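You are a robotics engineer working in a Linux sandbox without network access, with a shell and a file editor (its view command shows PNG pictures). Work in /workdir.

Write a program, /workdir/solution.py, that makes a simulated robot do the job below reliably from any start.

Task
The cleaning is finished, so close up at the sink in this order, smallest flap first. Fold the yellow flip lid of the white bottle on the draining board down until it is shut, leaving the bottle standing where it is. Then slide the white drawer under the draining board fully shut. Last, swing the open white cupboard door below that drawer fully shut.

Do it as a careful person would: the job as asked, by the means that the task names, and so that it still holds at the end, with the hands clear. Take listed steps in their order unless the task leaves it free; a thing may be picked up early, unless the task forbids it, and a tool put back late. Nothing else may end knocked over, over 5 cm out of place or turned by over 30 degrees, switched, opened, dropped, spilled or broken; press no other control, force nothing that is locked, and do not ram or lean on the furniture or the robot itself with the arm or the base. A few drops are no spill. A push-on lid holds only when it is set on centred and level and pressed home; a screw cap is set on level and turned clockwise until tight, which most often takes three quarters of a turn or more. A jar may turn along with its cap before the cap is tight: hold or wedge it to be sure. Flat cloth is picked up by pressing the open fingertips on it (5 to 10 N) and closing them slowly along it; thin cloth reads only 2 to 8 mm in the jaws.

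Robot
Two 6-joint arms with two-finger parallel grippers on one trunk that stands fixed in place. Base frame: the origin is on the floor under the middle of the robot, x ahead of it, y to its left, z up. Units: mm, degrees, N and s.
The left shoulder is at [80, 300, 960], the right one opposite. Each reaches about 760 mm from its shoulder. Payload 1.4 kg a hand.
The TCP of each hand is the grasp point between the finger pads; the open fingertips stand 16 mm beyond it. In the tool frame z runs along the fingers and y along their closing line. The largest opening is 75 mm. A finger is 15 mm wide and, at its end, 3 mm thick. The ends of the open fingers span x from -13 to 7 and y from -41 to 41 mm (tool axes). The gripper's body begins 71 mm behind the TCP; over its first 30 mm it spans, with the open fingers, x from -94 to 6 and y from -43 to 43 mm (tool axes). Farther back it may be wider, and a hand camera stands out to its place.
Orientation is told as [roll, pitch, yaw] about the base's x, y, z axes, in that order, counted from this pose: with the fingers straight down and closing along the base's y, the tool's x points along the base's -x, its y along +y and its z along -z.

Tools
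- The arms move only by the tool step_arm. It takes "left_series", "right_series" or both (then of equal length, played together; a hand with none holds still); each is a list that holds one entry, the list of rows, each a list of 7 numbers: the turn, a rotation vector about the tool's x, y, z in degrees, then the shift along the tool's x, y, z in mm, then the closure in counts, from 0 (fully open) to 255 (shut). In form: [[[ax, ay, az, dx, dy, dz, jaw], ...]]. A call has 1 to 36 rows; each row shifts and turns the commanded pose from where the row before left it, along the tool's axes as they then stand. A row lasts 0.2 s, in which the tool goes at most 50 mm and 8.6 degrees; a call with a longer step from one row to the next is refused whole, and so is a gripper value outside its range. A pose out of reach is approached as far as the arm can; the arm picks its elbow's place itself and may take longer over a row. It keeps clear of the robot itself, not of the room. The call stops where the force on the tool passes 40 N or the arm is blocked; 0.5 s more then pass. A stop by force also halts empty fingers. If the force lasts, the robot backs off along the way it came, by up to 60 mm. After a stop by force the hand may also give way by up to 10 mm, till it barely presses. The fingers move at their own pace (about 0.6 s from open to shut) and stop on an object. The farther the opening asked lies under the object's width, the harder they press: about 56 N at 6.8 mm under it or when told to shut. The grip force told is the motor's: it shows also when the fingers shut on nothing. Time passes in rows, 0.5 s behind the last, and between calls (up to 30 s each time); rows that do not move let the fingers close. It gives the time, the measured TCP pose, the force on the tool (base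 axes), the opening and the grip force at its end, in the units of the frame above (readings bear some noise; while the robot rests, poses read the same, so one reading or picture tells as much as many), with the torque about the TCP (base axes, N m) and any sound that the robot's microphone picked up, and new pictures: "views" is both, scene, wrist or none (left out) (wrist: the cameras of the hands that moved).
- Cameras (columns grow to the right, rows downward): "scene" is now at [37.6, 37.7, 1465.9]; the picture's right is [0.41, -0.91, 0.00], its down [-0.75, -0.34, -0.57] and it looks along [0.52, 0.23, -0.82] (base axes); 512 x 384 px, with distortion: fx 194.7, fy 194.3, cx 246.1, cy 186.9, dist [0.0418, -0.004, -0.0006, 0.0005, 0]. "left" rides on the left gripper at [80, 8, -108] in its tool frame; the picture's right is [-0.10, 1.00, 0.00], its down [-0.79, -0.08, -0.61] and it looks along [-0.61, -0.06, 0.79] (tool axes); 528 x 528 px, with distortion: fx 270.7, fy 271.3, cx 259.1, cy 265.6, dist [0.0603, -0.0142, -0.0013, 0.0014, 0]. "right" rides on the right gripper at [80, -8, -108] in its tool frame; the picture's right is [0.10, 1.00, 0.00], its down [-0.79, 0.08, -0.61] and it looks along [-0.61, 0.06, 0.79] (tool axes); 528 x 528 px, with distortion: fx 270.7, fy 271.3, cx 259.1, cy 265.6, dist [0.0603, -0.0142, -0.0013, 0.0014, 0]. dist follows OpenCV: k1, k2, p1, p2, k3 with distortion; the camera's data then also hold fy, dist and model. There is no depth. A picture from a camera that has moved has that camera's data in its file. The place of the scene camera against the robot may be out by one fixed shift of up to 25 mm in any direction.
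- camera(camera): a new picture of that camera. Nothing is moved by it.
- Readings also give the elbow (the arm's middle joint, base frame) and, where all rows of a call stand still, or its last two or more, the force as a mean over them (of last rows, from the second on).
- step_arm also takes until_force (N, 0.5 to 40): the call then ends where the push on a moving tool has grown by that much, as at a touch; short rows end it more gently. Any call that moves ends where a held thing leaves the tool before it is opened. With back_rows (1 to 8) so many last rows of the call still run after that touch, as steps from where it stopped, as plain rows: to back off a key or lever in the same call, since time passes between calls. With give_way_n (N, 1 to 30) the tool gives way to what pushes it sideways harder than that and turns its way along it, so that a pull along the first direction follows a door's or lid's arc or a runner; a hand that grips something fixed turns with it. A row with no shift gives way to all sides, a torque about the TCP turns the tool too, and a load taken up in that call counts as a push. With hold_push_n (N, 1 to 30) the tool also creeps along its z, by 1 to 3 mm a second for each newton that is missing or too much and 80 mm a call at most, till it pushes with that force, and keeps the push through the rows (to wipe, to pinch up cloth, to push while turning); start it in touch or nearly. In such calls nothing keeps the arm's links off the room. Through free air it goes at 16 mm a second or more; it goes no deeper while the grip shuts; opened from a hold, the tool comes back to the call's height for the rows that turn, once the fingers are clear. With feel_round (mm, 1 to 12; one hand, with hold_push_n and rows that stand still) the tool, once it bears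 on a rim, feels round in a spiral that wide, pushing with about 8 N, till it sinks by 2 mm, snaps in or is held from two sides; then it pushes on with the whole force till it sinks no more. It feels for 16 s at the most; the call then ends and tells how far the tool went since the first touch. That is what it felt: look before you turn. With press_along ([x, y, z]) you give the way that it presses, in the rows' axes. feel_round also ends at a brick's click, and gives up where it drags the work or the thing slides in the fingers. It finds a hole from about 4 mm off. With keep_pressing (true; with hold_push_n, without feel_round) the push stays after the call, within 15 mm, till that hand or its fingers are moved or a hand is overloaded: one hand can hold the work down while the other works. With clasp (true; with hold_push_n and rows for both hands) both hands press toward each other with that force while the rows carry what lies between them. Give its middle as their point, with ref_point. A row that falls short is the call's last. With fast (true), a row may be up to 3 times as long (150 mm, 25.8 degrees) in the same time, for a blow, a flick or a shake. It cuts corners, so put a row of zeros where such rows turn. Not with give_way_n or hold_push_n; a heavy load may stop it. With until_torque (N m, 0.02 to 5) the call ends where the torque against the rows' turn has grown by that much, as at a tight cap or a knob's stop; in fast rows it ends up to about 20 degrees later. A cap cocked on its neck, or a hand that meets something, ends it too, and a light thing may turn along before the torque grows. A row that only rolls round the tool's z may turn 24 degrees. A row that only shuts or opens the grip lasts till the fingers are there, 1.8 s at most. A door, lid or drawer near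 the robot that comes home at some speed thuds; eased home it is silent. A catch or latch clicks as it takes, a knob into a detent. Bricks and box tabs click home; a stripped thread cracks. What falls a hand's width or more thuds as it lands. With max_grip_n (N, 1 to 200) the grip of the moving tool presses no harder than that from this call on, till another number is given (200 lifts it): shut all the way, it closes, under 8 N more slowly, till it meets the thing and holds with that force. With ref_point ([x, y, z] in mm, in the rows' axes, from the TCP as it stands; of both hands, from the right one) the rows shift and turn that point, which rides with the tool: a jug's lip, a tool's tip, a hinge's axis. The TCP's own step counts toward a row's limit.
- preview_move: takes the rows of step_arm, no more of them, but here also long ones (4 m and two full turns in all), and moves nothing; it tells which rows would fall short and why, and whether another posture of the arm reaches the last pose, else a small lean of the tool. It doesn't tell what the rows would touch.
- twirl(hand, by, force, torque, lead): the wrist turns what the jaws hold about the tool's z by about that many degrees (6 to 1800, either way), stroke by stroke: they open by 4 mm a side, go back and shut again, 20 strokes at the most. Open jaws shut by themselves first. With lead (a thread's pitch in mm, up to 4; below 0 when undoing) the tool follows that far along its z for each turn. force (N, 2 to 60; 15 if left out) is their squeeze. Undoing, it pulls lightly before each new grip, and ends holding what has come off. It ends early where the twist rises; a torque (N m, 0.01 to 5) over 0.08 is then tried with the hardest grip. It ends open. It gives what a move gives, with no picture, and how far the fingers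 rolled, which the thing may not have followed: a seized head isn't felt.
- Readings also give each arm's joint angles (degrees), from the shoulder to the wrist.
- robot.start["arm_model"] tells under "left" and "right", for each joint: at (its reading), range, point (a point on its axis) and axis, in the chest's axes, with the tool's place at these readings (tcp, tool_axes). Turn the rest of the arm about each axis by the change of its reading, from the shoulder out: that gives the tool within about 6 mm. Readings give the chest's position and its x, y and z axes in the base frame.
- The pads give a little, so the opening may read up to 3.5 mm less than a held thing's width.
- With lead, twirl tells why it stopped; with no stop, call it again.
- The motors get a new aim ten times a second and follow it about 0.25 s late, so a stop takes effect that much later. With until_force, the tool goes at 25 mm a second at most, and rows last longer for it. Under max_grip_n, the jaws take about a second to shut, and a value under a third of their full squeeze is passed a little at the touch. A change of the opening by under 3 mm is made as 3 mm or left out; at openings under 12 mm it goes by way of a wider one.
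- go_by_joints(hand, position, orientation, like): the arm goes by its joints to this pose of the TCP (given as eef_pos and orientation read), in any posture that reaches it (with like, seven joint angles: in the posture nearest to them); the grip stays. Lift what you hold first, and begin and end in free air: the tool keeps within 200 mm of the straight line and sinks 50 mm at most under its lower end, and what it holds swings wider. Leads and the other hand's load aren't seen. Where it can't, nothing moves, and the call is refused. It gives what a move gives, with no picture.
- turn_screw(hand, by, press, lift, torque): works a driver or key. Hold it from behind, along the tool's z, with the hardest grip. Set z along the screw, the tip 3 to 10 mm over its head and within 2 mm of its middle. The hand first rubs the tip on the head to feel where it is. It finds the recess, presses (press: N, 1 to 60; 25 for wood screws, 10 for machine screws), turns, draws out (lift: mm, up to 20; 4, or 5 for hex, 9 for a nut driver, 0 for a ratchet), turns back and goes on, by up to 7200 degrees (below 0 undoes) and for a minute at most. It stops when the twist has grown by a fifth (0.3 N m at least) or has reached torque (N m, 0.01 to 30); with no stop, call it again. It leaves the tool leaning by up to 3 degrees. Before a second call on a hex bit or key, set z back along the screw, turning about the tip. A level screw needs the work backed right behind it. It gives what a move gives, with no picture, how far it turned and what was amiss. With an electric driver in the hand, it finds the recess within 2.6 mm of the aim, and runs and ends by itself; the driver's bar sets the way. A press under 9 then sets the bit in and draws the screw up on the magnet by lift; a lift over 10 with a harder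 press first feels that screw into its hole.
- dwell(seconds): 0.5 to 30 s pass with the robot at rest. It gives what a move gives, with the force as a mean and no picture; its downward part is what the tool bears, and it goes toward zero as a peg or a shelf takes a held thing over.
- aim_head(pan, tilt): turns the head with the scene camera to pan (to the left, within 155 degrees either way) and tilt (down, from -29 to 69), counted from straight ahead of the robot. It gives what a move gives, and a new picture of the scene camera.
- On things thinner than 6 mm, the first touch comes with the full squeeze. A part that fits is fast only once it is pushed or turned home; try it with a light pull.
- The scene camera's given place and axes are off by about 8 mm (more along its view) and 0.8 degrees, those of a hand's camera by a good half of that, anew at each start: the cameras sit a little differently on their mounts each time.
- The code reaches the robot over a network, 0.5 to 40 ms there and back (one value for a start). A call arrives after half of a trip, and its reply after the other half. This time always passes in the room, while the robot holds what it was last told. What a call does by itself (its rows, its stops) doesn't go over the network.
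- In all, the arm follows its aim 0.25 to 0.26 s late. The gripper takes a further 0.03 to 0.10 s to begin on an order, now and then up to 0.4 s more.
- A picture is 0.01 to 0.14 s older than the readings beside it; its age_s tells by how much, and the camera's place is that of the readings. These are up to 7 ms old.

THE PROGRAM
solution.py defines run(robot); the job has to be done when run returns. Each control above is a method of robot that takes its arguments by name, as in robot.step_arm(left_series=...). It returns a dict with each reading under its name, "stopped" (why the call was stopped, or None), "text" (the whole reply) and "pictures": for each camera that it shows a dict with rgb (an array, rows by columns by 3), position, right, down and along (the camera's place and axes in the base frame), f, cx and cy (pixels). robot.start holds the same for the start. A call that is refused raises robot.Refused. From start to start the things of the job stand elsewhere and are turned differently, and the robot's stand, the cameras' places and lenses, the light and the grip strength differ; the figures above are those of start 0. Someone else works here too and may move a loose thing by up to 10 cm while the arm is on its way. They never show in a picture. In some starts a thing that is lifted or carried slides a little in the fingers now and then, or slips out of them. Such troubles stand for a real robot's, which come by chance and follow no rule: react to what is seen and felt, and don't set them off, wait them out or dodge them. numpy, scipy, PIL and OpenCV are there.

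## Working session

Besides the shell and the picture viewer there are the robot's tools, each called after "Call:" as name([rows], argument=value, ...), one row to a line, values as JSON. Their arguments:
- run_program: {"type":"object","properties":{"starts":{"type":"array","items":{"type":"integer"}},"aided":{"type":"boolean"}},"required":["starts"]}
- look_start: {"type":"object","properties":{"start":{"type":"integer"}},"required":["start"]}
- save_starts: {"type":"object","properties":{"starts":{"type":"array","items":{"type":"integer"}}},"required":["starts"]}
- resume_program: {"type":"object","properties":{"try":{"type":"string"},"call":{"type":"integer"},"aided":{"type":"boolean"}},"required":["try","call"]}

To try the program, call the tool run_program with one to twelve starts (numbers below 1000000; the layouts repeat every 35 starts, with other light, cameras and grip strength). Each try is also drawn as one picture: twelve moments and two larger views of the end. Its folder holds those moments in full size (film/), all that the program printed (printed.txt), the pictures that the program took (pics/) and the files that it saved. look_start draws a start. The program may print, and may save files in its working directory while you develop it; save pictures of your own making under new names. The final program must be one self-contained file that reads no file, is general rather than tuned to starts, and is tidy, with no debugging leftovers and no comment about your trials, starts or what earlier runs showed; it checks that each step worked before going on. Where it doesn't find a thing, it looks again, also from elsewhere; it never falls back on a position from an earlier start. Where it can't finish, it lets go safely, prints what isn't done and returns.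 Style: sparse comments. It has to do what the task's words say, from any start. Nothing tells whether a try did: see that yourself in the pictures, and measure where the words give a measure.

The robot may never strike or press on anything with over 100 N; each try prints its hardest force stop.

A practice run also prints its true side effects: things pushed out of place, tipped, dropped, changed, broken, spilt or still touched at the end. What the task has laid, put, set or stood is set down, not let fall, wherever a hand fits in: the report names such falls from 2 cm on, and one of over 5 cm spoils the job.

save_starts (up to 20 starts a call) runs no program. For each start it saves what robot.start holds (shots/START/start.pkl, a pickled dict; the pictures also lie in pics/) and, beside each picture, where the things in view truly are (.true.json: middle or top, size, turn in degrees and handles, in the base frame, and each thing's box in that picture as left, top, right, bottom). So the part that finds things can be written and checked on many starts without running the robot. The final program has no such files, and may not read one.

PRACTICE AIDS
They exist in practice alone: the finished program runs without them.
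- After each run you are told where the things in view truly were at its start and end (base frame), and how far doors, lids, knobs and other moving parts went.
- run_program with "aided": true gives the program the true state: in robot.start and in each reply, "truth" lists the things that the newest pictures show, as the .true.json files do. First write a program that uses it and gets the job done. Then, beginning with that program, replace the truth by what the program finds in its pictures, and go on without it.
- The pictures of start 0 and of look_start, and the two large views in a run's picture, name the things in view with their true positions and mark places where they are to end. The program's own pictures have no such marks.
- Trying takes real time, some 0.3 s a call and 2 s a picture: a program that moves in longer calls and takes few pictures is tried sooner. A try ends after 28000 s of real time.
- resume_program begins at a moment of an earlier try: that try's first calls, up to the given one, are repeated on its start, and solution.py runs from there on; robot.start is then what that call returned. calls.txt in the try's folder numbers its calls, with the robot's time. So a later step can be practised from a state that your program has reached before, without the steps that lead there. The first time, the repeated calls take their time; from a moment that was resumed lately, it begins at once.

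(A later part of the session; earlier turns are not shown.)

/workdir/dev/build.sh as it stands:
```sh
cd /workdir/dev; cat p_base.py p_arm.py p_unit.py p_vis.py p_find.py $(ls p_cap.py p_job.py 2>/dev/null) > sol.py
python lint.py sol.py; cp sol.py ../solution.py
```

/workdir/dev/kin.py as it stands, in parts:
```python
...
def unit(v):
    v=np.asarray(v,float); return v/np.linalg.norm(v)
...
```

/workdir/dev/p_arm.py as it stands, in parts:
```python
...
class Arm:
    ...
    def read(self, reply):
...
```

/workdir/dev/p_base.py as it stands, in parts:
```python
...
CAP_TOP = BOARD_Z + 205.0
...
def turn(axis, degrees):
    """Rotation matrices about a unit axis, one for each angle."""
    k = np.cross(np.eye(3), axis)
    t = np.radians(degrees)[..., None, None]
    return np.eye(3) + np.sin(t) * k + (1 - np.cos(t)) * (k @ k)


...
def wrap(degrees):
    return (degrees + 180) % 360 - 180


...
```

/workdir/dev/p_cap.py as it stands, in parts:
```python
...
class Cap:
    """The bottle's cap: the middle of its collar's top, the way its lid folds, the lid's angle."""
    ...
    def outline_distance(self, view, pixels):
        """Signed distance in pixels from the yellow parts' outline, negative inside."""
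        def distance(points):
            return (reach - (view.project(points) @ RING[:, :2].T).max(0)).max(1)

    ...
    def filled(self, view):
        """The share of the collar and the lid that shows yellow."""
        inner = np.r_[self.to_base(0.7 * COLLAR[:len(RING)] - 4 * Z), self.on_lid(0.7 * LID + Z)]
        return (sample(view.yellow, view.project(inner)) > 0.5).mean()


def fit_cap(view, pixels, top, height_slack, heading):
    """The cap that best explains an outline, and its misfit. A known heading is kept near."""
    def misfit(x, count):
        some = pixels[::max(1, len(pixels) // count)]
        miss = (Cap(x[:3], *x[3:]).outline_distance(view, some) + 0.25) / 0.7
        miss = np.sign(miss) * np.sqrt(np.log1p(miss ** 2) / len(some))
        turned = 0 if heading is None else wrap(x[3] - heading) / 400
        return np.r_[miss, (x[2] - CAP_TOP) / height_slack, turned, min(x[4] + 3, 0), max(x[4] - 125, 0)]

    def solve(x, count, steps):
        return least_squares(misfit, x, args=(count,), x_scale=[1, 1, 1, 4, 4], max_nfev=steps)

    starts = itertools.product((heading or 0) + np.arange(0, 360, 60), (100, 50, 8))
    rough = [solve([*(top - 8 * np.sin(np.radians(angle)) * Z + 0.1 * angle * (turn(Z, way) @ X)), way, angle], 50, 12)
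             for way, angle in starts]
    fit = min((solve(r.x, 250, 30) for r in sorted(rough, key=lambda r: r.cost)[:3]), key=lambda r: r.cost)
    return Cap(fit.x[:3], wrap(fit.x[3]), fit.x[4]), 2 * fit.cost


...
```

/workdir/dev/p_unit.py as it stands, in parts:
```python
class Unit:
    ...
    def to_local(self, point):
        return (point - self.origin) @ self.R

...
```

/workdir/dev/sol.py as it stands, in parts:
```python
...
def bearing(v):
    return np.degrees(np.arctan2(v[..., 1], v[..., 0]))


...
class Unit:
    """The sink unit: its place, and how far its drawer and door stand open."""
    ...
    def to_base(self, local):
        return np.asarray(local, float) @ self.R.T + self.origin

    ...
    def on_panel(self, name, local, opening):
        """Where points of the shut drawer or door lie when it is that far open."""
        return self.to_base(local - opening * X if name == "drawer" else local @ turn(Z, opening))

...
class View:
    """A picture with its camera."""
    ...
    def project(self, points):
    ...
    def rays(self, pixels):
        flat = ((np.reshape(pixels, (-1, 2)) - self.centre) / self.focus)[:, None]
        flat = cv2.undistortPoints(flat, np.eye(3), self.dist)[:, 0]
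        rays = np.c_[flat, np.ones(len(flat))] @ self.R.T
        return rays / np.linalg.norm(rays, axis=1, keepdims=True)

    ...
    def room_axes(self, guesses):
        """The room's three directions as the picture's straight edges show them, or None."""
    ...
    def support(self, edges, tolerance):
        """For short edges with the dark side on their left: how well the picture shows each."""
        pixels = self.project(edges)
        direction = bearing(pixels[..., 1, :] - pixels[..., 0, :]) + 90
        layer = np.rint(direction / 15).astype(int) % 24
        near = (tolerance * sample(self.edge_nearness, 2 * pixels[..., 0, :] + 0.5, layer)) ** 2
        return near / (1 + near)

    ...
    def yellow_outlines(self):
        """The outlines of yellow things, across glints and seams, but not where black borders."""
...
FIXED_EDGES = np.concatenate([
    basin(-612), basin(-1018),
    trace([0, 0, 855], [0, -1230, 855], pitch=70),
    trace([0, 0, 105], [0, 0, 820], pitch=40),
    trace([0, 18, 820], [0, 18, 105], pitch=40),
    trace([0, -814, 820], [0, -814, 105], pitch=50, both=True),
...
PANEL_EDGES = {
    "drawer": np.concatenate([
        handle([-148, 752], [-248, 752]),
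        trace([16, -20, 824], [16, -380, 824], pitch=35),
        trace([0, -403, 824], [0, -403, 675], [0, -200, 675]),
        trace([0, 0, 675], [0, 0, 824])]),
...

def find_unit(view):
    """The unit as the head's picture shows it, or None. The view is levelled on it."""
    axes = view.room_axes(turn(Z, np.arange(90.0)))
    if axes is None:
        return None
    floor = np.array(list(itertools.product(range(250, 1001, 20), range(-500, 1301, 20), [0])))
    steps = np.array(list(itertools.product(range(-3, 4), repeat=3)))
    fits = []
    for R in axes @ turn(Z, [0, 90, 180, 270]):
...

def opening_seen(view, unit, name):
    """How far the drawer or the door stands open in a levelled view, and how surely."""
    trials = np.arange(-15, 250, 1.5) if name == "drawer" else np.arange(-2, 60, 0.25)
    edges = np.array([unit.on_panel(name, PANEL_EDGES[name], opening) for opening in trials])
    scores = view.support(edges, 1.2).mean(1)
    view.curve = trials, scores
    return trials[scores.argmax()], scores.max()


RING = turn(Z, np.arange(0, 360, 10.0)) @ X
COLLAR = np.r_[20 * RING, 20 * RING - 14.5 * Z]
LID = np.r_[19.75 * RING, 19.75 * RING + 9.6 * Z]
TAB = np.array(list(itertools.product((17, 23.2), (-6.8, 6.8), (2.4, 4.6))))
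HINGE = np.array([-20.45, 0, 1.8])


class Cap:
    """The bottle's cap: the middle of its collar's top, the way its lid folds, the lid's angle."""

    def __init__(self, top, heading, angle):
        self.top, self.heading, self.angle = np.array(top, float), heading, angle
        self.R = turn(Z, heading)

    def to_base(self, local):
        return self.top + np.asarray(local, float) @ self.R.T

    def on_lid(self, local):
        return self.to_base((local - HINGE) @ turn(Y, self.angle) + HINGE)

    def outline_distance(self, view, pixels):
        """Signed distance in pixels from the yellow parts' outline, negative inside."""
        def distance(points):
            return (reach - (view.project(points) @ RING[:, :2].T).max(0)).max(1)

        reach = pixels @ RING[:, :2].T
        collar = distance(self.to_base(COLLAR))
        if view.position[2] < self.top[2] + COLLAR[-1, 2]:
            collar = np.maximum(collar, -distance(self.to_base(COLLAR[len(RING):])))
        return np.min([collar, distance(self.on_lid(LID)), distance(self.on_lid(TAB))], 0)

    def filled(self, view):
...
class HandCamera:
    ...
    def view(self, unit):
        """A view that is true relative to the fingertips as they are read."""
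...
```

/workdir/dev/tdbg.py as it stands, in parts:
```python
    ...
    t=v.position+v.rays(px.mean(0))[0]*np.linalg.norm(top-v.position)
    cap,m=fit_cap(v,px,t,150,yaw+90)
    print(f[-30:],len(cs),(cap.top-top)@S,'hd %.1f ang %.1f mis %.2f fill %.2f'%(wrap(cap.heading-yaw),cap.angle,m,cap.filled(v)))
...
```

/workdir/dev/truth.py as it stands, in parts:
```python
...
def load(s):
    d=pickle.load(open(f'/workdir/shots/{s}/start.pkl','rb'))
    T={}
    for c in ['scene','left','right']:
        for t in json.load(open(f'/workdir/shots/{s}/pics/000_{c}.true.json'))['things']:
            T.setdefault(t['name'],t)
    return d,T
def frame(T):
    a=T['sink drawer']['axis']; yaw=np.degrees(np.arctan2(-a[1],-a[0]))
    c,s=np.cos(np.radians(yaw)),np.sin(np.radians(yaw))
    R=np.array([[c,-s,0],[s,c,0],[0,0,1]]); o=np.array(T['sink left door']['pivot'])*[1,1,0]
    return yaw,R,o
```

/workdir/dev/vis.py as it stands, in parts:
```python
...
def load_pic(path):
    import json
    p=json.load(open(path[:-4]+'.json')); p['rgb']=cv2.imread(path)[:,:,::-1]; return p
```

```bash
cd /workdir/dev && python - <<'E'
s=open('p_cap.py').read()
i=s.index('def fit_cap')
s=s[:i]+'''def fit_cap(view, pixels, top, last):
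    """The cap that best explains an outline, and its misfit.

    At first sight its height gives the distance. A low lid hardly shows its heading."""
    heading = last.heading if last else 0
    height_slack, heading_slack = (150, 400 if last.angle > 45 else 20) if last else (3, np.inf)

    def misfit(x, count, blur):
        some = pixels[::max(1, len(pixels) // count)]
        miss = (Cap(x[:3], *x[3:]).outline_distance(view, some) + 0.25) / blur
        miss = np.sign(miss) * np.sqrt(np.log1p(miss ** 2) / len(some))
        return np.r_[miss, (x[2] - CAP_TOP) / height_slack, wrap(x[3] - heading) / heading_slack,
                     min(x[4] + 3, 0), max(x[4] - 125, 0)]

    def solve(x, count, blur):
        fit = least_squares(misfit, x, args=(count, blur), x_scale=[1, 1, 1, 4, 4], max_nfev=25)
        return 2 * fit.cost + 1 - Cap(fit.x[:3], *fit.x[3:]).filled(view), fit.x.tolist()

    starts = [[*(top + np.sin(np.radians(angle)) * (turn(Z, way) @ [10, 0, -8])), way, angle]
              for way in heading + np.arange(0, 360, 60) for angle in (100, 50, 8)]
    rough = sorted(solve(x, 60, 3.0 if last else 1.0) for x in starts)
    cost, x = min(solve(x, 250, 0.7) for _, x in rough[:4])
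    return Cap(x[:3], wrap(x[3]), x[4]), cost


def find_cap(view, unit, last=None):
    """The cap over the draining board, or None: from above, or from near where it last was."""
    def over_board(point, slack):
        x, y, z = unit.to_local(point)
        return -50 < x < 480 and -450 < y < 50 and abs(z - CAP_TOP) < slack

    found = []
    for pixels in view.yellow_outlines():
        ray = view.rays(pixels.mean(0))[0]
        if last is None:
            top = view.position + ray * (CAP_TOP + 8 - view.position[2]) / min(ray[2], -0.01)
        else:
            top = view.position + ray * np.linalg.norm(last.top - view.position)
        if over_board(top, 80):
            cap, misfit = fit_cap(view, pixels, top, last)
            cap.misfit, cap.pixels = misfit, pixels #DEV
            if misfit < 2 and cap.filled(view) > 0.5 and over_board(cap.top, 45):
                found.append((misfit, cap))
    return min(found, key=lambda fit: fit[0])[1] if found else None
'''
open('p_cap.py','w').write(s)
E
sed -i 's/cap,m=fit_cap(v,px,t,150,yaw+90)/cap,m=fit_cap(v,px,t,Cap(top,yaw+90,100))/' tdbg.py
sh build.sh; OMP_NUM_THREADS=1 OPENBLAS_NUM_THREADS=1 timeout 570 python tfit.py 'runs/01[3-7]' v
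```

```text
013_start8/pics/009_left.png 295 0.8s [ 9.3  1.3 -0.1 88.7 99.9  0.8]
013_start8/pics/011_left.png 295 0.8s [  9.5   1.5  -0.1  89.5 100.2   0.7]
013_start8/pics/015_left.png 190 0.8s [  4.1   3.7  -0.4  89.5 100.1   0.5]
013_start8/pics/021_left.png 152 0.8s [ 3.6  3.9 -0.5 89.4 99.7  0.6]
013_start8/pics/023_left.png 134 0.9s [ 2.3  2.7 -0.7 93.4  8.2  0.7]
014_start8/pics/009_left.png 293 0.7s [  5.8   1.5  -0.1  82.3 100.9   0.8]
014_start8/pics/011_left.png 293 0.7s [  6.2   1.2  -0.1  88.6 100.7   0.7]
014_start8/pics/015_left.png 195 0.8s [  4.4   3.9  -0.4  89.4 100.2   0.6]
014_start8/pics/020_left.png 153 0.9s [ 3.8  3.7 -0.5 89.1 99.7  0.6]
014_start8/pics/023_left.png 135 0.9s [ 2.6  2.6 -0.8 93.5  5.6  0.6]
014_start8/pics/029_left.png 137 0.9s [ 2.3  1.5 -2.  90.   6.2  0.7]
014_start8/pics/033_left.png 137 0.9s [ 2.   1.8 -1.7 88.6  6.9  0.7]
014_start8/pics/037_left.png 137 0.9s [ 1.9  2.  -1.6 90.   6.6  0.7]
014_start8/pics/041_left.png 137 0.9s [ 1.7  2.3 -1.6 89.9  6.4  0.6]
014_start8/pics/044_left.png 135 0.9s [ 1.3  1.2 -2.1 89.1  1.7  0.5]
014_start8/pics/047_left.png 260 0.7s [ 4.7  2.2  0.6 85.  -0.2  0.6]
015_start8/pics/042_left.png 137 1.0s [ 1.8  2.5 -1.6 89.8  6.4  0.6]
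016_start8/pics/043_left.png 136 1.0s [ 2.1  2.3 -1.6 92.2  6.3  0.7]
017_start0/pics/011_left.png 268 0.6s [  7.1   3.4   0.5  91.9 101.2   0.7]
017_start0/pics/013_left.png 268 0.6s [  6.4   3.3   0.7  92.1 101.1   0.7]
017_start0/pics/017_left.png 176 0.8s [  8.4   4.1  -0.2  89.3 100.2   0.6]
017_start0/pics/020_left.png 138 0.8s [  8.    4.7  -0.2  89.3 100.    0.6]
017_start0/pics/023_left.png 131 0.8s [ 5.   4.5 -1.1 89.9 12.4  1.1]
017_start0/pics/032_left.png 137 0.9s [ 4.2  3.6 -1.9 99.3  7.1  1. ]
017_start0/pics/036_left.png 136 0.9s [ 3.1  3.4 -1.7 95.7  5.   0.7]
017_start0/pics/040_left.png 138 0.9s [ 4.2  3.3 -2.1 88.6  1.   0.7]
017_start0/pics/042_left.png 257 0.7s [ 8.2  2.7  1.4 85.8 -0.6  0.5]
017_start10/pics/011_right.png 299 4.7s [ 11.6  13.1   5.5  86.4 103.7   0.4]
017_start10/pics/013_right.png 299 4.7s [ 11.4  12.9   5.4  86.5 103.4   0.4]
017_start10/pics/017_right.png 220 3.7s [  7.5  10.2   5.2  88.5 102.9   0.5]
017_start23/pics/011_left.png 260 0.8s [ 3.8 -0.3  5.8 91.8 99.5  0.6]
017_start23/pics/013_left.png 259 0.8s [ 3.9 -0.2  5.7 92.  99.6  0.7]
017_start23/pics/021_right.png 218 0.8s [ 5.9  0.2  1.  89.6 99.4  0.5]
017_start23/pics/025_right.png 168 0.8s [ 6.8 -1.9  1.7 89.5 99.6  0.4]
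017_start23/pics/028_right.png 137 0.9s [ 5.4  0.8  1.7 71.2 35.9  0.8] [ 5.4  0.8  1.7 71.2 35.9  0.8] [ 5.5  0.9  1.8 89.8 31.3  0.7]
017_start23/pics/037_right.png 134 0.9s [ 4.3  1.7 -0.8 88.8  7.1  0.7]
017_start23/pics/041_right.png 136 0.9s [ 5.8  0.7 -0.5 76.4  7.6  1.1]
017_start23/pics/044_right.png 136 1.0s [ 5.   1.   0.3 73.8  8.6  1.2]
017_start23/pics/054_right.png 138 0.9s [ 6.  -1.1  1.1 95.1 -0.6  0.5]
017_start23/pics/058_right.png 136 0.9s [ 5.4 -0.7  0.8 94.4  0.   0.6]
017_start23/pics/060_right.png 259 0.8s [ 4.4  0.9  1.2 86.8  0.4  0.2]
1 of 41
```

```bash
cd /workdir/dev && cat > tov.py <<'E'
from sol import *; import sys
from vis import load_pic
tiles=[]
for f in sys.argv[1:]:
    v=View(load_pic(f)); u=find_unit(v); print(f,v.fits[:6])
    im=cv2.resize(v.rgb[:,:,::-1],None,fx=2,fy=2,interpolation=cv2.INTER_CUBIC)
    if u:
        E=u.to_base(FIXED_EDGES); s=v.support(E,1.0)
        for p,k in zip(v.project(E[:,0]),s): cv2.circle(im,tuple((2*p+.5).astype(int).tolist()),2,(0,200,0) if k>.4 else (0,0,255),-1)
    tiles.append(im)
cv2.imwrite('../v/a.png',np.vstack(tiles))
E
python tov.py ../runs/017_start10/pics/006_scene.png
```

```text
../runs/017_start10/pics/006_scene.png [(np.float32(0.46), np.float64(0.0)), (np.float32(0.43), np.float64(407.0)), (np.float32(0.43), np.float64(405.0)), (np.float32(0.39), np.float64(496.0)), (np.float32(0.37), np.float64(539.0)), (np.float32(0.26), np.float64(451.0))]
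```

View /workdir/v/a.png

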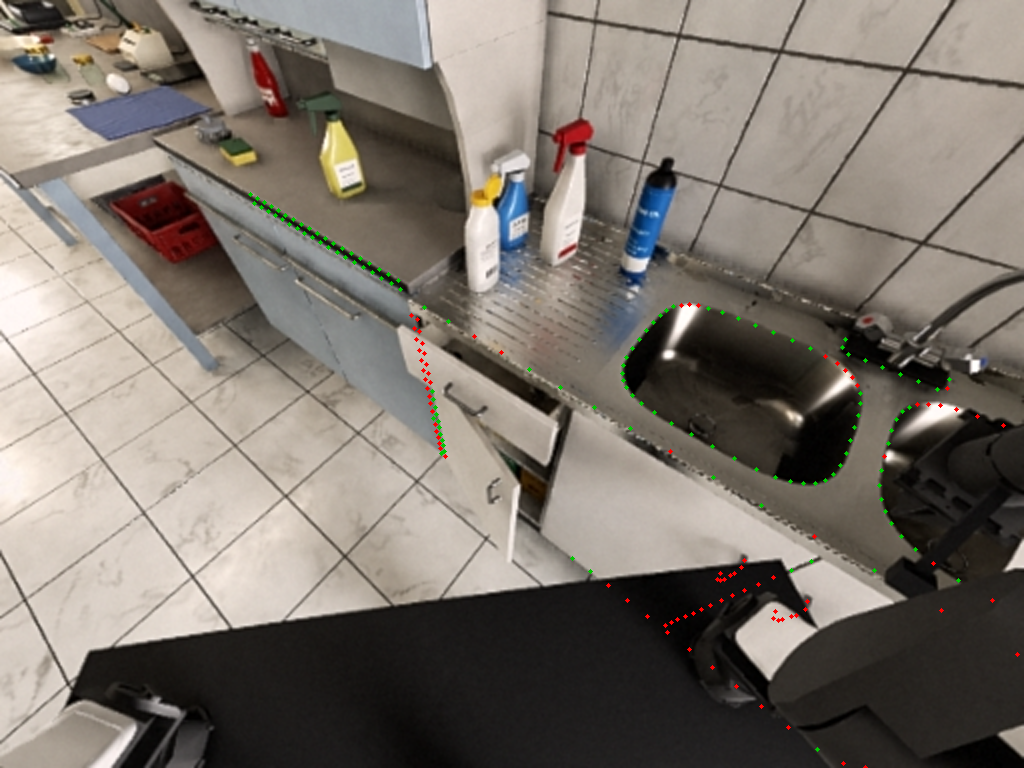

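```bash
cd /workdir/dev && python - <<'E'
s=open('p_find.py').read()
i=s.index('def find_unit')
s=s[:i]+'''def opening_seen(view, unit, name):
    """How far the drawer or the door stands open, and how well the picture bears that out."""
    trials = np.arange(-15, 250, 1.5) if name == "drawer" else np.arange(-2, 60, 0.25)
    edges = np.array([unit.on_panel(name, PANEL_EDGES[name], opening) for opening in trials])
    scores = view.support(edges, 1.2).mean(1)
    return trials[scores.argmax()], scores.max()


def find_unit(view):
    """The unit as the head's picture shows it, or None. The view is levelled on it."""
    axes = view.room_axes(turn(Z, np.arange(90.0)))
    if axes is None:
        return None
    view.R = turn(Z, bearing(axes[:, 0])) @ axes.T @ view.R
    floor = np.array(list(itertools.product(range(250, 1001, 20), range(-500, 1301, 20), [0])))
    steps = np.array(list(itertools.product(range(-3, 4), repeat=3)))
    fits = []
    view.fits = [] #DEV
    for yaw in wrap(bearing(axes[:, 0]) + np.arange(0, 360, 90)):
        R = turn(Z, yaw)
        if R[:, 0] @ view.R[:, 2] < -0.2:
            continue
        edges, origins = FIXED_EDGES @ R.T, floor @ R.T + view.position * [1, 1, 0]
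        rough = view.support(origins[:, None, None] + edges, 4).mean(1)
        for _ in range(8):
            origin = origins[rough.argmax()]
            rough[np.linalg.norm(origins - origin, axis=1) < 70] = 0
            for step, tolerance in (12, 2.5), (4, 1.5), (1.5, 1.0):
                trials = origin + step * steps @ R.T
                scores = view.support(trials[:, None, None] + edges, tolerance).mean(1)
                origin = trials[scores.argmax()]
            unit = Unit(origin, yaw)
            unit.drawer, drawer_score = opening_seen(view, unit, "drawer")
            unit.door, door_score = opening_seen(view, unit, "door")
            view.fits.append(np.r_[100 * np.array([scores.max() + drawer_score + door_score, scores.max(), drawer_score, door_score]), origin].round().astype(int).tolist()) #DEV
            if scores.max() > 0.35 and drawer_score > 0.45 and door_score > 0.35:
                fits.append((scores.max() + drawer_score + door_score, unit))
    view.fits.sort(reverse=True) #DEV
    score, unit = max(fits, key=lambda fit: fit[0], default=(0, None))
    if score < 1.4:
        return None
    view.position[2] -= unit.origin[2]
    unit.origin[2] = 0
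    return unit
'''
open('p_find.py','w').write(s)
E
sh build.sh; cat > tun2.py <<'E'
from sol import *; import sys,glob,re,truth,time
from vis import load_pic
from multiprocessing import Pool
def one(f):
    s=int(re.search(r'(?:start|shots/)(\d+)',f).group(1))%35
    d,T=truth.load(s); yaw,S,o=truth.frame(T); t=time.process_time()
    v=View(load_pic(f)); u=find_unit(v); F=np.array(v.fits); d=np.linalg.norm((F[:,4:]-o)[:,:2],axis=1)
    return '%-34s'%f[-33:],'%.1f'%(time.process_time()-t),u and ((u.origin-o)@S)[:2],u and (round(u.yaw-yaw,1).item(),u.drawer.item(),u.door.item()),F[d<50][:1,:4].tolist(),F[d>70][:1,:4].tolist()
fs=sorted(f for f in glob.glob(sys.argv[1]) if 'shots' in f or '/000_' not in f)
for r in Pool(2).imap(one,fs): print(*r)
E
export OMP_NUM_THREADS=1 OPENBLAS_NUM_THREADS=1; python tun2.py '../runs/01*/pics/*scene.png'; python tun2.py '../shots/*/pics/000_scene.png'
```

```text
uns/012_start8/pics/004_scene.png  2.3 [ -7.6 -12. ] (0.3, 61.5, 20.5) [[186, 67, 70, 50]] [[111, 37, 28, 46]]
uns/013_start8/pics/004_scene.png  2.2 [ -6.2 -12.2] (0.3, 61.5, 20.5) [[188, 67, 67, 54]] [[114, 37, 29, 48]]
ns/014_start24/pics/004_scene.png  1.5 [18.6 16.4] (-0.3, 61.5, 20.5) [[185, 59, 66, 60]] [[114, 40, 48, 27]]
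uns/014_start8/pics/004_scene.png  2.2 [ -6.2 -12.2] (0.3, 61.5, 20.5) [[188, 67, 67, 54]] [[114, 37, 29, 48]]
uns/014_start8/pics/051_scene.png  2.1 [ -4.7 -15.2] (0.3, 61.5, 20.75) [[194, 66, 71, 57]] [[113, 36, 30, 47]]
uns/014_start8/pics/070_scene.png  2.1 [ -6.2 -13.7] (0.3, 0.0, 20.5) [[192, 69, 66, 57]] [[118, 38, 33, 48]]
uns/014_start8/pics/089_scene.png  2.1 [ -6.1 -13.8] (0.3, -3.0, 1.75) [[188, 70, 66, 53]] [[124, 42, 34, 49]]
uns/017_start0/pics/006_scene.png  1.5 [20.7 16.6] (-0.2, 61.5, 20.25) [[193, 73, 70, 49]] [[116, 38, 32, 45]]
uns/017_start0/pics/046_scene.png  1.5 [20.7 18. ] (-0.2, 61.5, 20.75) [[191, 73, 68, 49]] [[116, 39, 32, 45]]
uns/017_start0/pics/058_scene.png  1.5 [22.2 16.5] (-0.2, 1.5, 20.75) [[189, 73, 65, 51]] [[125, 41, 40, 44]]
uns/017_start0/pics/071_scene.png  1.6 [23.2 15.5] (-0.2, 1.5, 2.0) [[194, 74, 65, 55]] [[132, 49, 38, 45]]
ns/017_start10/pics/006_scene.png  1.5 [-14.9  18.3] (-0.1, 61.5, 20.5) [[167, 46, 67, 54]] [[115, 44, 43, 29]]
ns/017_start23/pics/006_scene.png  2.2 [18.7 -3.3] (0.5, 60.0, 20.25) [[198, 69, 73, 56]] [[114, 42, 38, 34]]
ns/017_start23/pics/064_scene.png  2.2 [18.6 -3.1] (0.5, 61.5, 20.5) [[198, 70, 72, 56]] [[108, 40, 46, 22]]
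ns/017_start23/pics/078_scene.png  2.2 [20.1 -4.7] (0.5, 0.0, 20.75) [[200, 71, 69, 59]] [[113, 44, 38, 31]]
ns/017_start23/pics/091_scene.png  2.2 [20.1 -4.1] (0.5, -3.0, 0.75) [[191, 72, 66, 53]] [[117, 50, 35, 32]]
ns/017_start24/pics/006_scene.png  1.6 [19.2 16.3] (-0.3, 61.5, 20.5) [[185, 58, 66, 60]] [[113, 38, 46, 29]]
../shots/0/pics/000_scene.png      1.7 [21.  16.5] (-0.3, 60.0, 20.5) [[186, 73, 67, 46]] [[113, 38, 29, 46]]
../shots/1/pics/000_scene.png      1.6 None None [] [[111, 38, 47, 27]]
../shots/10/pics/000_scene.png     1.6 None None [[85, 23, 30, 33]] [[116, 37, 48, 30]]
../shots/11/pics/000_scene.png     1.5 [-14.3  10.2] (1.8, 63.0, 20.75) [[183, 67, 65, 51]] [[113, 37, 31, 45]]
../shots/12/pics/000_scene.png     2.0 [-25.9  -4.9] (0.1, 60.0, 20.0) [[178, 58, 68, 52]] [[86, 29, 31, 27]]
../shots/13/pics/000_scene.png     2.1 [24.3  5.8] (0.2, 61.5, 20.5) [[176, 50, 73, 53]] [[102, 27, 44, 31]]
../shots/14/pics/000_scene.png     2.0 [10.4 -4.8] (0.2, 61.5, 20.5) [[185, 69, 72, 44]] [[115, 36, 32, 47]]
../shots/15/pics/000_scene.png     2.1 [-19.7 -11.8] (-0.1, 61.5, 20.5) [[183, 51, 73, 59]] [[95, 27, 37, 31]]
../shots/16/pics/000_scene.png     1.5 [17.3  0.3] (-0.4, 61.5, 20.75) [[183, 67, 68, 49]] [[103, 32, 27, 44]]
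../shots/17/pics/000_scene.png     1.5 [ 10.4 -19.2] (0.2, 60.0, 20.5) [[166, 42, 71, 53]] [[89, 20, 31, 38]]
../shots/18/pics/000_scene.png     1.5 [19.8  9.7] (-0.3, 61.5, 20.25) [[197, 75, 73, 50]] [[116, 40, 30, 47]]
../shots/19/pics/000_scene.png     1.5 None None [] [[120, 38, 50, 32]]
../shots/2/pics/000_scene.png      2.0 [-2.9  0.8] (-0.6, 61.5, 20.25) [[177, 53, 64, 60]] [[103, 39, 30, 34]]
../shots/20/pics/000_scene.png     1.5 [-4.8 18.7] (0.2, 61.5, 20.75) [[167, 36, 68, 63]] [[94, 24, 34, 35]]
../shots/21/pics/000_scene.png     2.1 [9.5 1.5] (-0.6, 61.5, 20.25) [[199, 73, 71, 55]] [[112, 32, 30, 50]]
../shots/22/pics/000_scene.png     1.6 [-10.5  -1.4] (0.7, 63.0, 20.75) [[185, 69, 68, 47]] [[111, 36, 30, 45]]
../shots/23/pics/000_scene.png     2.1 [18.8 -1.2] (0.5, 60.0, 20.25) [[172, 50, 67, 55]] [[97, 27, 47, 22]]
../shots/24/pics/000_scene.png     1.6 [16.6 17. ] (-0.3, 61.5, 20.25) [[169, 46, 66, 58]] [[113, 39, 45, 29]]
../shots/25/pics/000_scene.png     1.5 [ 21.6 -17.2] (-0.6, 61.5, 20.5) [[167, 43, 70, 54]] [[105, 42, 30, 34]]
../shots/26/pics/000_scene.png     2.2 [-7.4 32.2] (0.8, 60.0, 20.0) [[167, 46, 70, 51]] [[87, 14, 36, 37]]
../shots/27/pics/000_scene.png     1.6 None None [] [[106, 29, 48, 29]]
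../shots/28/pics/000_scene.png     1.6 None None [[78, 22, 32, 24]] [[92, 36, 28, 28]]
../shots/29/pics/000_scene.png     1.5 None None [] [[97, 37, 33, 26]]
../shots/3/pics/000_scene.png      1.6 [ 8.8 24.2] (-0.5, 61.5, 20.5) [[191, 65, 73, 53]] [[106, 36, 29, 42]]
../shots/30/pics/000_scene.png     2.1 [4.1 5.4] (1.1, 61.5, 20.5) [[170, 64, 58, 48]] [[111, 37, 29, 45]]
../shots/31/pics/000_scene.png     1.5 [11.5 12.8] (0.6, 63.0, 20.5) [[184, 71, 70, 43]] [[108, 35, 30, 43]]
../shots/32/pics/000_scene.png     1.5 None None [[89, 27, 33, 29]] [[103, 24, 38, 40]]
../shots/33/pics/000_scene.png     1.6 [-7.8 -4.6] (0.2, 61.5, 21.0) [[194, 69, 72, 54]] [[110, 34, 31, 45]]
../shots/34/pics/000_scene.png     2.1 [-20.2 -13.4] (0.4, 61.5, 20.25) [[178, 48, 65, 65]] [[99, 29, 50, 20]]
../shots/4/pics/000_scene.png      2.1 [ 2.7 -8.2] (-0.2, 61.5, 20.75) [[175, 61, 58, 56]] [[86, 20, 32, 34]]
../shots/5/pics/000_scene.png      1.7 [-1.8 11. ] (-1.2, 61.5, 20.5) [[192, 67, 72, 52]] [[110, 36, 30, 44]]
../shots/6/pics/000_scene.png      1.6 None None [[76, 22, 29, 25]] [[113, 36, 49, 28]]
../shots/7/pics/000_scene.png      2.1 [-16.5  -7.6] (-0.3, 61.5, 20.75) [[186, 66, 68, 52]] [[86, 24, 27, 35]]
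../shots/8/pics/000_scene.png      2.2 [ -5.3 -12.8] (0.2, 61.5, 20.75) [[175, 67, 57, 51]] [[114, 36, 29, 49]]
../shots/9/pics/000_scene.png      2.1 [10.  11.1] (-0.2, 60.0, 20.25) [[162, 47, 62, 53]] [[91, 26, 43, 23]]
```

```bash
cd /workdir/dev && python - <<'E'
s=open('p_cap.py').read()
s=s.replace('''def fit_cap(view, pixels, top, last):
    """The cap that best explains an outline, and its misfit.

    At first sight its height gives the distance. A low lid hardly shows its heading."""
    heading = last.heading if last else 0
    height_slack, heading_slack = (150, 400 if last.angle > 45 else 20) if last else (3, np.inf)

''','''def fit_cap(view, pixels, top, height_slack, heading, heading_slack):
    """The cap that best explains an outline, and its misfit."""
''').replace("3.0 if last else 1.0","np.ptp(pixels) and 3.0")
s=s.replace("    rough = sorted(solve(x, 60, np.ptp(pixels) and 3.0) for x in starts)","    rough = sorted(solve(x, 60, np.sqrt(len(pixels)) / 9) for x in starts)")
s=s.replace("some) + 0.25)","some) + 0.55)")
s=s.replace('''def find_cap(view, unit, last=None):
    """The cap over the draining board, or None: from above, or from near where it last was."""
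''','''def find_cap(view, unit, last=None, steady=False):
    """The cap over the draining board, or None.

    From afar, its height gives its distance. From near where it last was, its size does; a
    steady cap is also taken not to have turned much, which a low lid would hardly show.
    """
''')
s=s.replace('''min(ray[2], -0.01)
''','''min(ray[2], -0.01)
            prior = 3, 0, np.inf
''').replace('''view.position)
        if over''','''view.position)
            prior = 150, last.heading, 30 if steady else 400
        if over''').replace("fit_cap(view, pixels, top, last)","fit_cap(view, pixels, top, *prior)")
open('p_cap.py','w').write(s)
s=open('p_find.py').read().replace("score < 1.4:","score < 1.45:"); open('p_find.py','w').write(s)
E
sed -i 's/fit_cap(v,px,t,Cap(top,yaw+90,100))/fit_cap(v,px,t,150,yaw+90,400)/' tdbg.py
sh build.sh; OMP_NUM_THREADS=1 OPENBLAS_NUM_THREADS=1 timeout 570 python tfit.py 'runs/01[47]' v
```

```text
014_start8/pics/009_left.png 293 0.7s [  1.7   1.6   0.   81.1 100.7   0.8]
014_start8/pics/011_left.png 293 0.7s [  2.    1.3   0.   89.2 100.2   0.7]
014_start8/pics/015_left.png 195 0.7s [  3.2   3.4  -0.6  89.  100.2   0.7]
014_start8/pics/020_left.png 153 0.8s [ 3.1  3.3 -0.7 88.8 99.7  0.7]
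014_start8/pics/023_left.png 135 0.8s [ 1.6  2.5 -1.1 93.8  5.7  0.6]
014_start8/pics/029_left.png 137 0.8s [ 1.3  1.5 -2.4 90.   6.4  0.7]
014_start8/pics/033_left.png 137 0.8s [ 1.   1.7 -2.1 88.6  7.1  0.7]
014_start8/pics/037_left.png 137 0.9s [ 0.9  1.9 -2.  89.8  6.7  0.7]
014_start8/pics/041_left.png 137 0.8s [ 0.8  2.2 -2.  89.9  6.5  0.7]
014_start8/pics/044_left.png 135 0.8s [ 0.4  1.2 -2.5 89.1  1.9  0.6]
014_start8/pics/047_left.png 260 0.7s [ 1.3  1.8  0.6 86.  -0.   0.6]
017_start0/pics/011_left.png 268 0.6s [  4.3   3.7   0.5  92.7 101.    0.7]
017_start0/pics/013_left.png 268 0.7s [  3.4   3.6   0.7  92.8 100.8   0.7]
017_start0/pics/017_left.png 176 0.8s [  7.    3.8  -0.4  88.8 100.    0.7]
017_start0/pics/020_left.png 138 0.8s [  7.3   4.4  -0.4  89.  100.    0.7]
017_start0/pics/023_left.png 131 0.8s [ 4.   4.6 -1.4 90.  12.3  1.1]
017_start0/pics/032_left.png 137 0.9s [ 3.2  3.8 -2.3 90.1  8.1  1. ]
017_start0/pics/036_left.png 136 0.8s [ 2.1  3.6 -2.  95.7  5.1  0.8]
017_start0/pics/040_left.png 138 1.0s [ 3.2  3.5 -2.5 88.5  1.   0.8]
017_start0/pics/042_left.png 257 0.7s [ 4.5  3.1  1.3 85.1 -0.6  0.5]
017_start10/pics/011_right.png 299 4.8s [ 10.4  11.2   4.9  85.4 104.5   0.4]
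017_start10/pics/013_right.png 299 4.7s [ 10.3  11.    4.8  85.4 104.2   0.5]
017_start10/pics/017_right.png 220 3.7s [  6.4   7.5   4.2  89.2 100.7   0.6]
017_start23/pics/011_left.png 260 0.9s [ 0.9  0.5  5.3 92.2 99.1  0.7]
017_start23/pics/013_left.png 259 0.9s [ 1.2  0.5  5.3 92.6 99.4  0.7]
017_start23/pics/021_right.png 218 0.8s [ 4.7 -0.6  0.7 89.1 99.4  0.6]
017_start23/pics/025_right.png 168 0.8s [ 6.  -2.4  1.5 89.2 99.6  0.5]
017_start23/pics/028_right.png 137 0.9s [ 4.3  0.4  1.5 71.2 35.7  0.8]
017_start23/pics/037_right.png 134 0.9s [ 3.4  1.5 -1.4 89.5  7.2  0.7]
017_start23/pics/041_right.png 136 0.9s [ 4.8  0.5 -1.1 76.9  7.6  1.1]
017_start23/pics/044_right.png 136 0.9s [ 4.   0.8 -0.4 74.3  8.7  1.2]
017_start23/pics/054_right.png 138 0.8s [ 4.9 -1.4  0.7 95.4 -0.5  0.5]
017_start23/pics/058_right.png 136 0.9s [ 4.4 -1.   0.4 94.7  0.1  0.6]
017_start23/pics/060_right.png 259 0.7s [ 0.9 -0.2  0.8 86.7  0.6  0.2]
0 of 34
```

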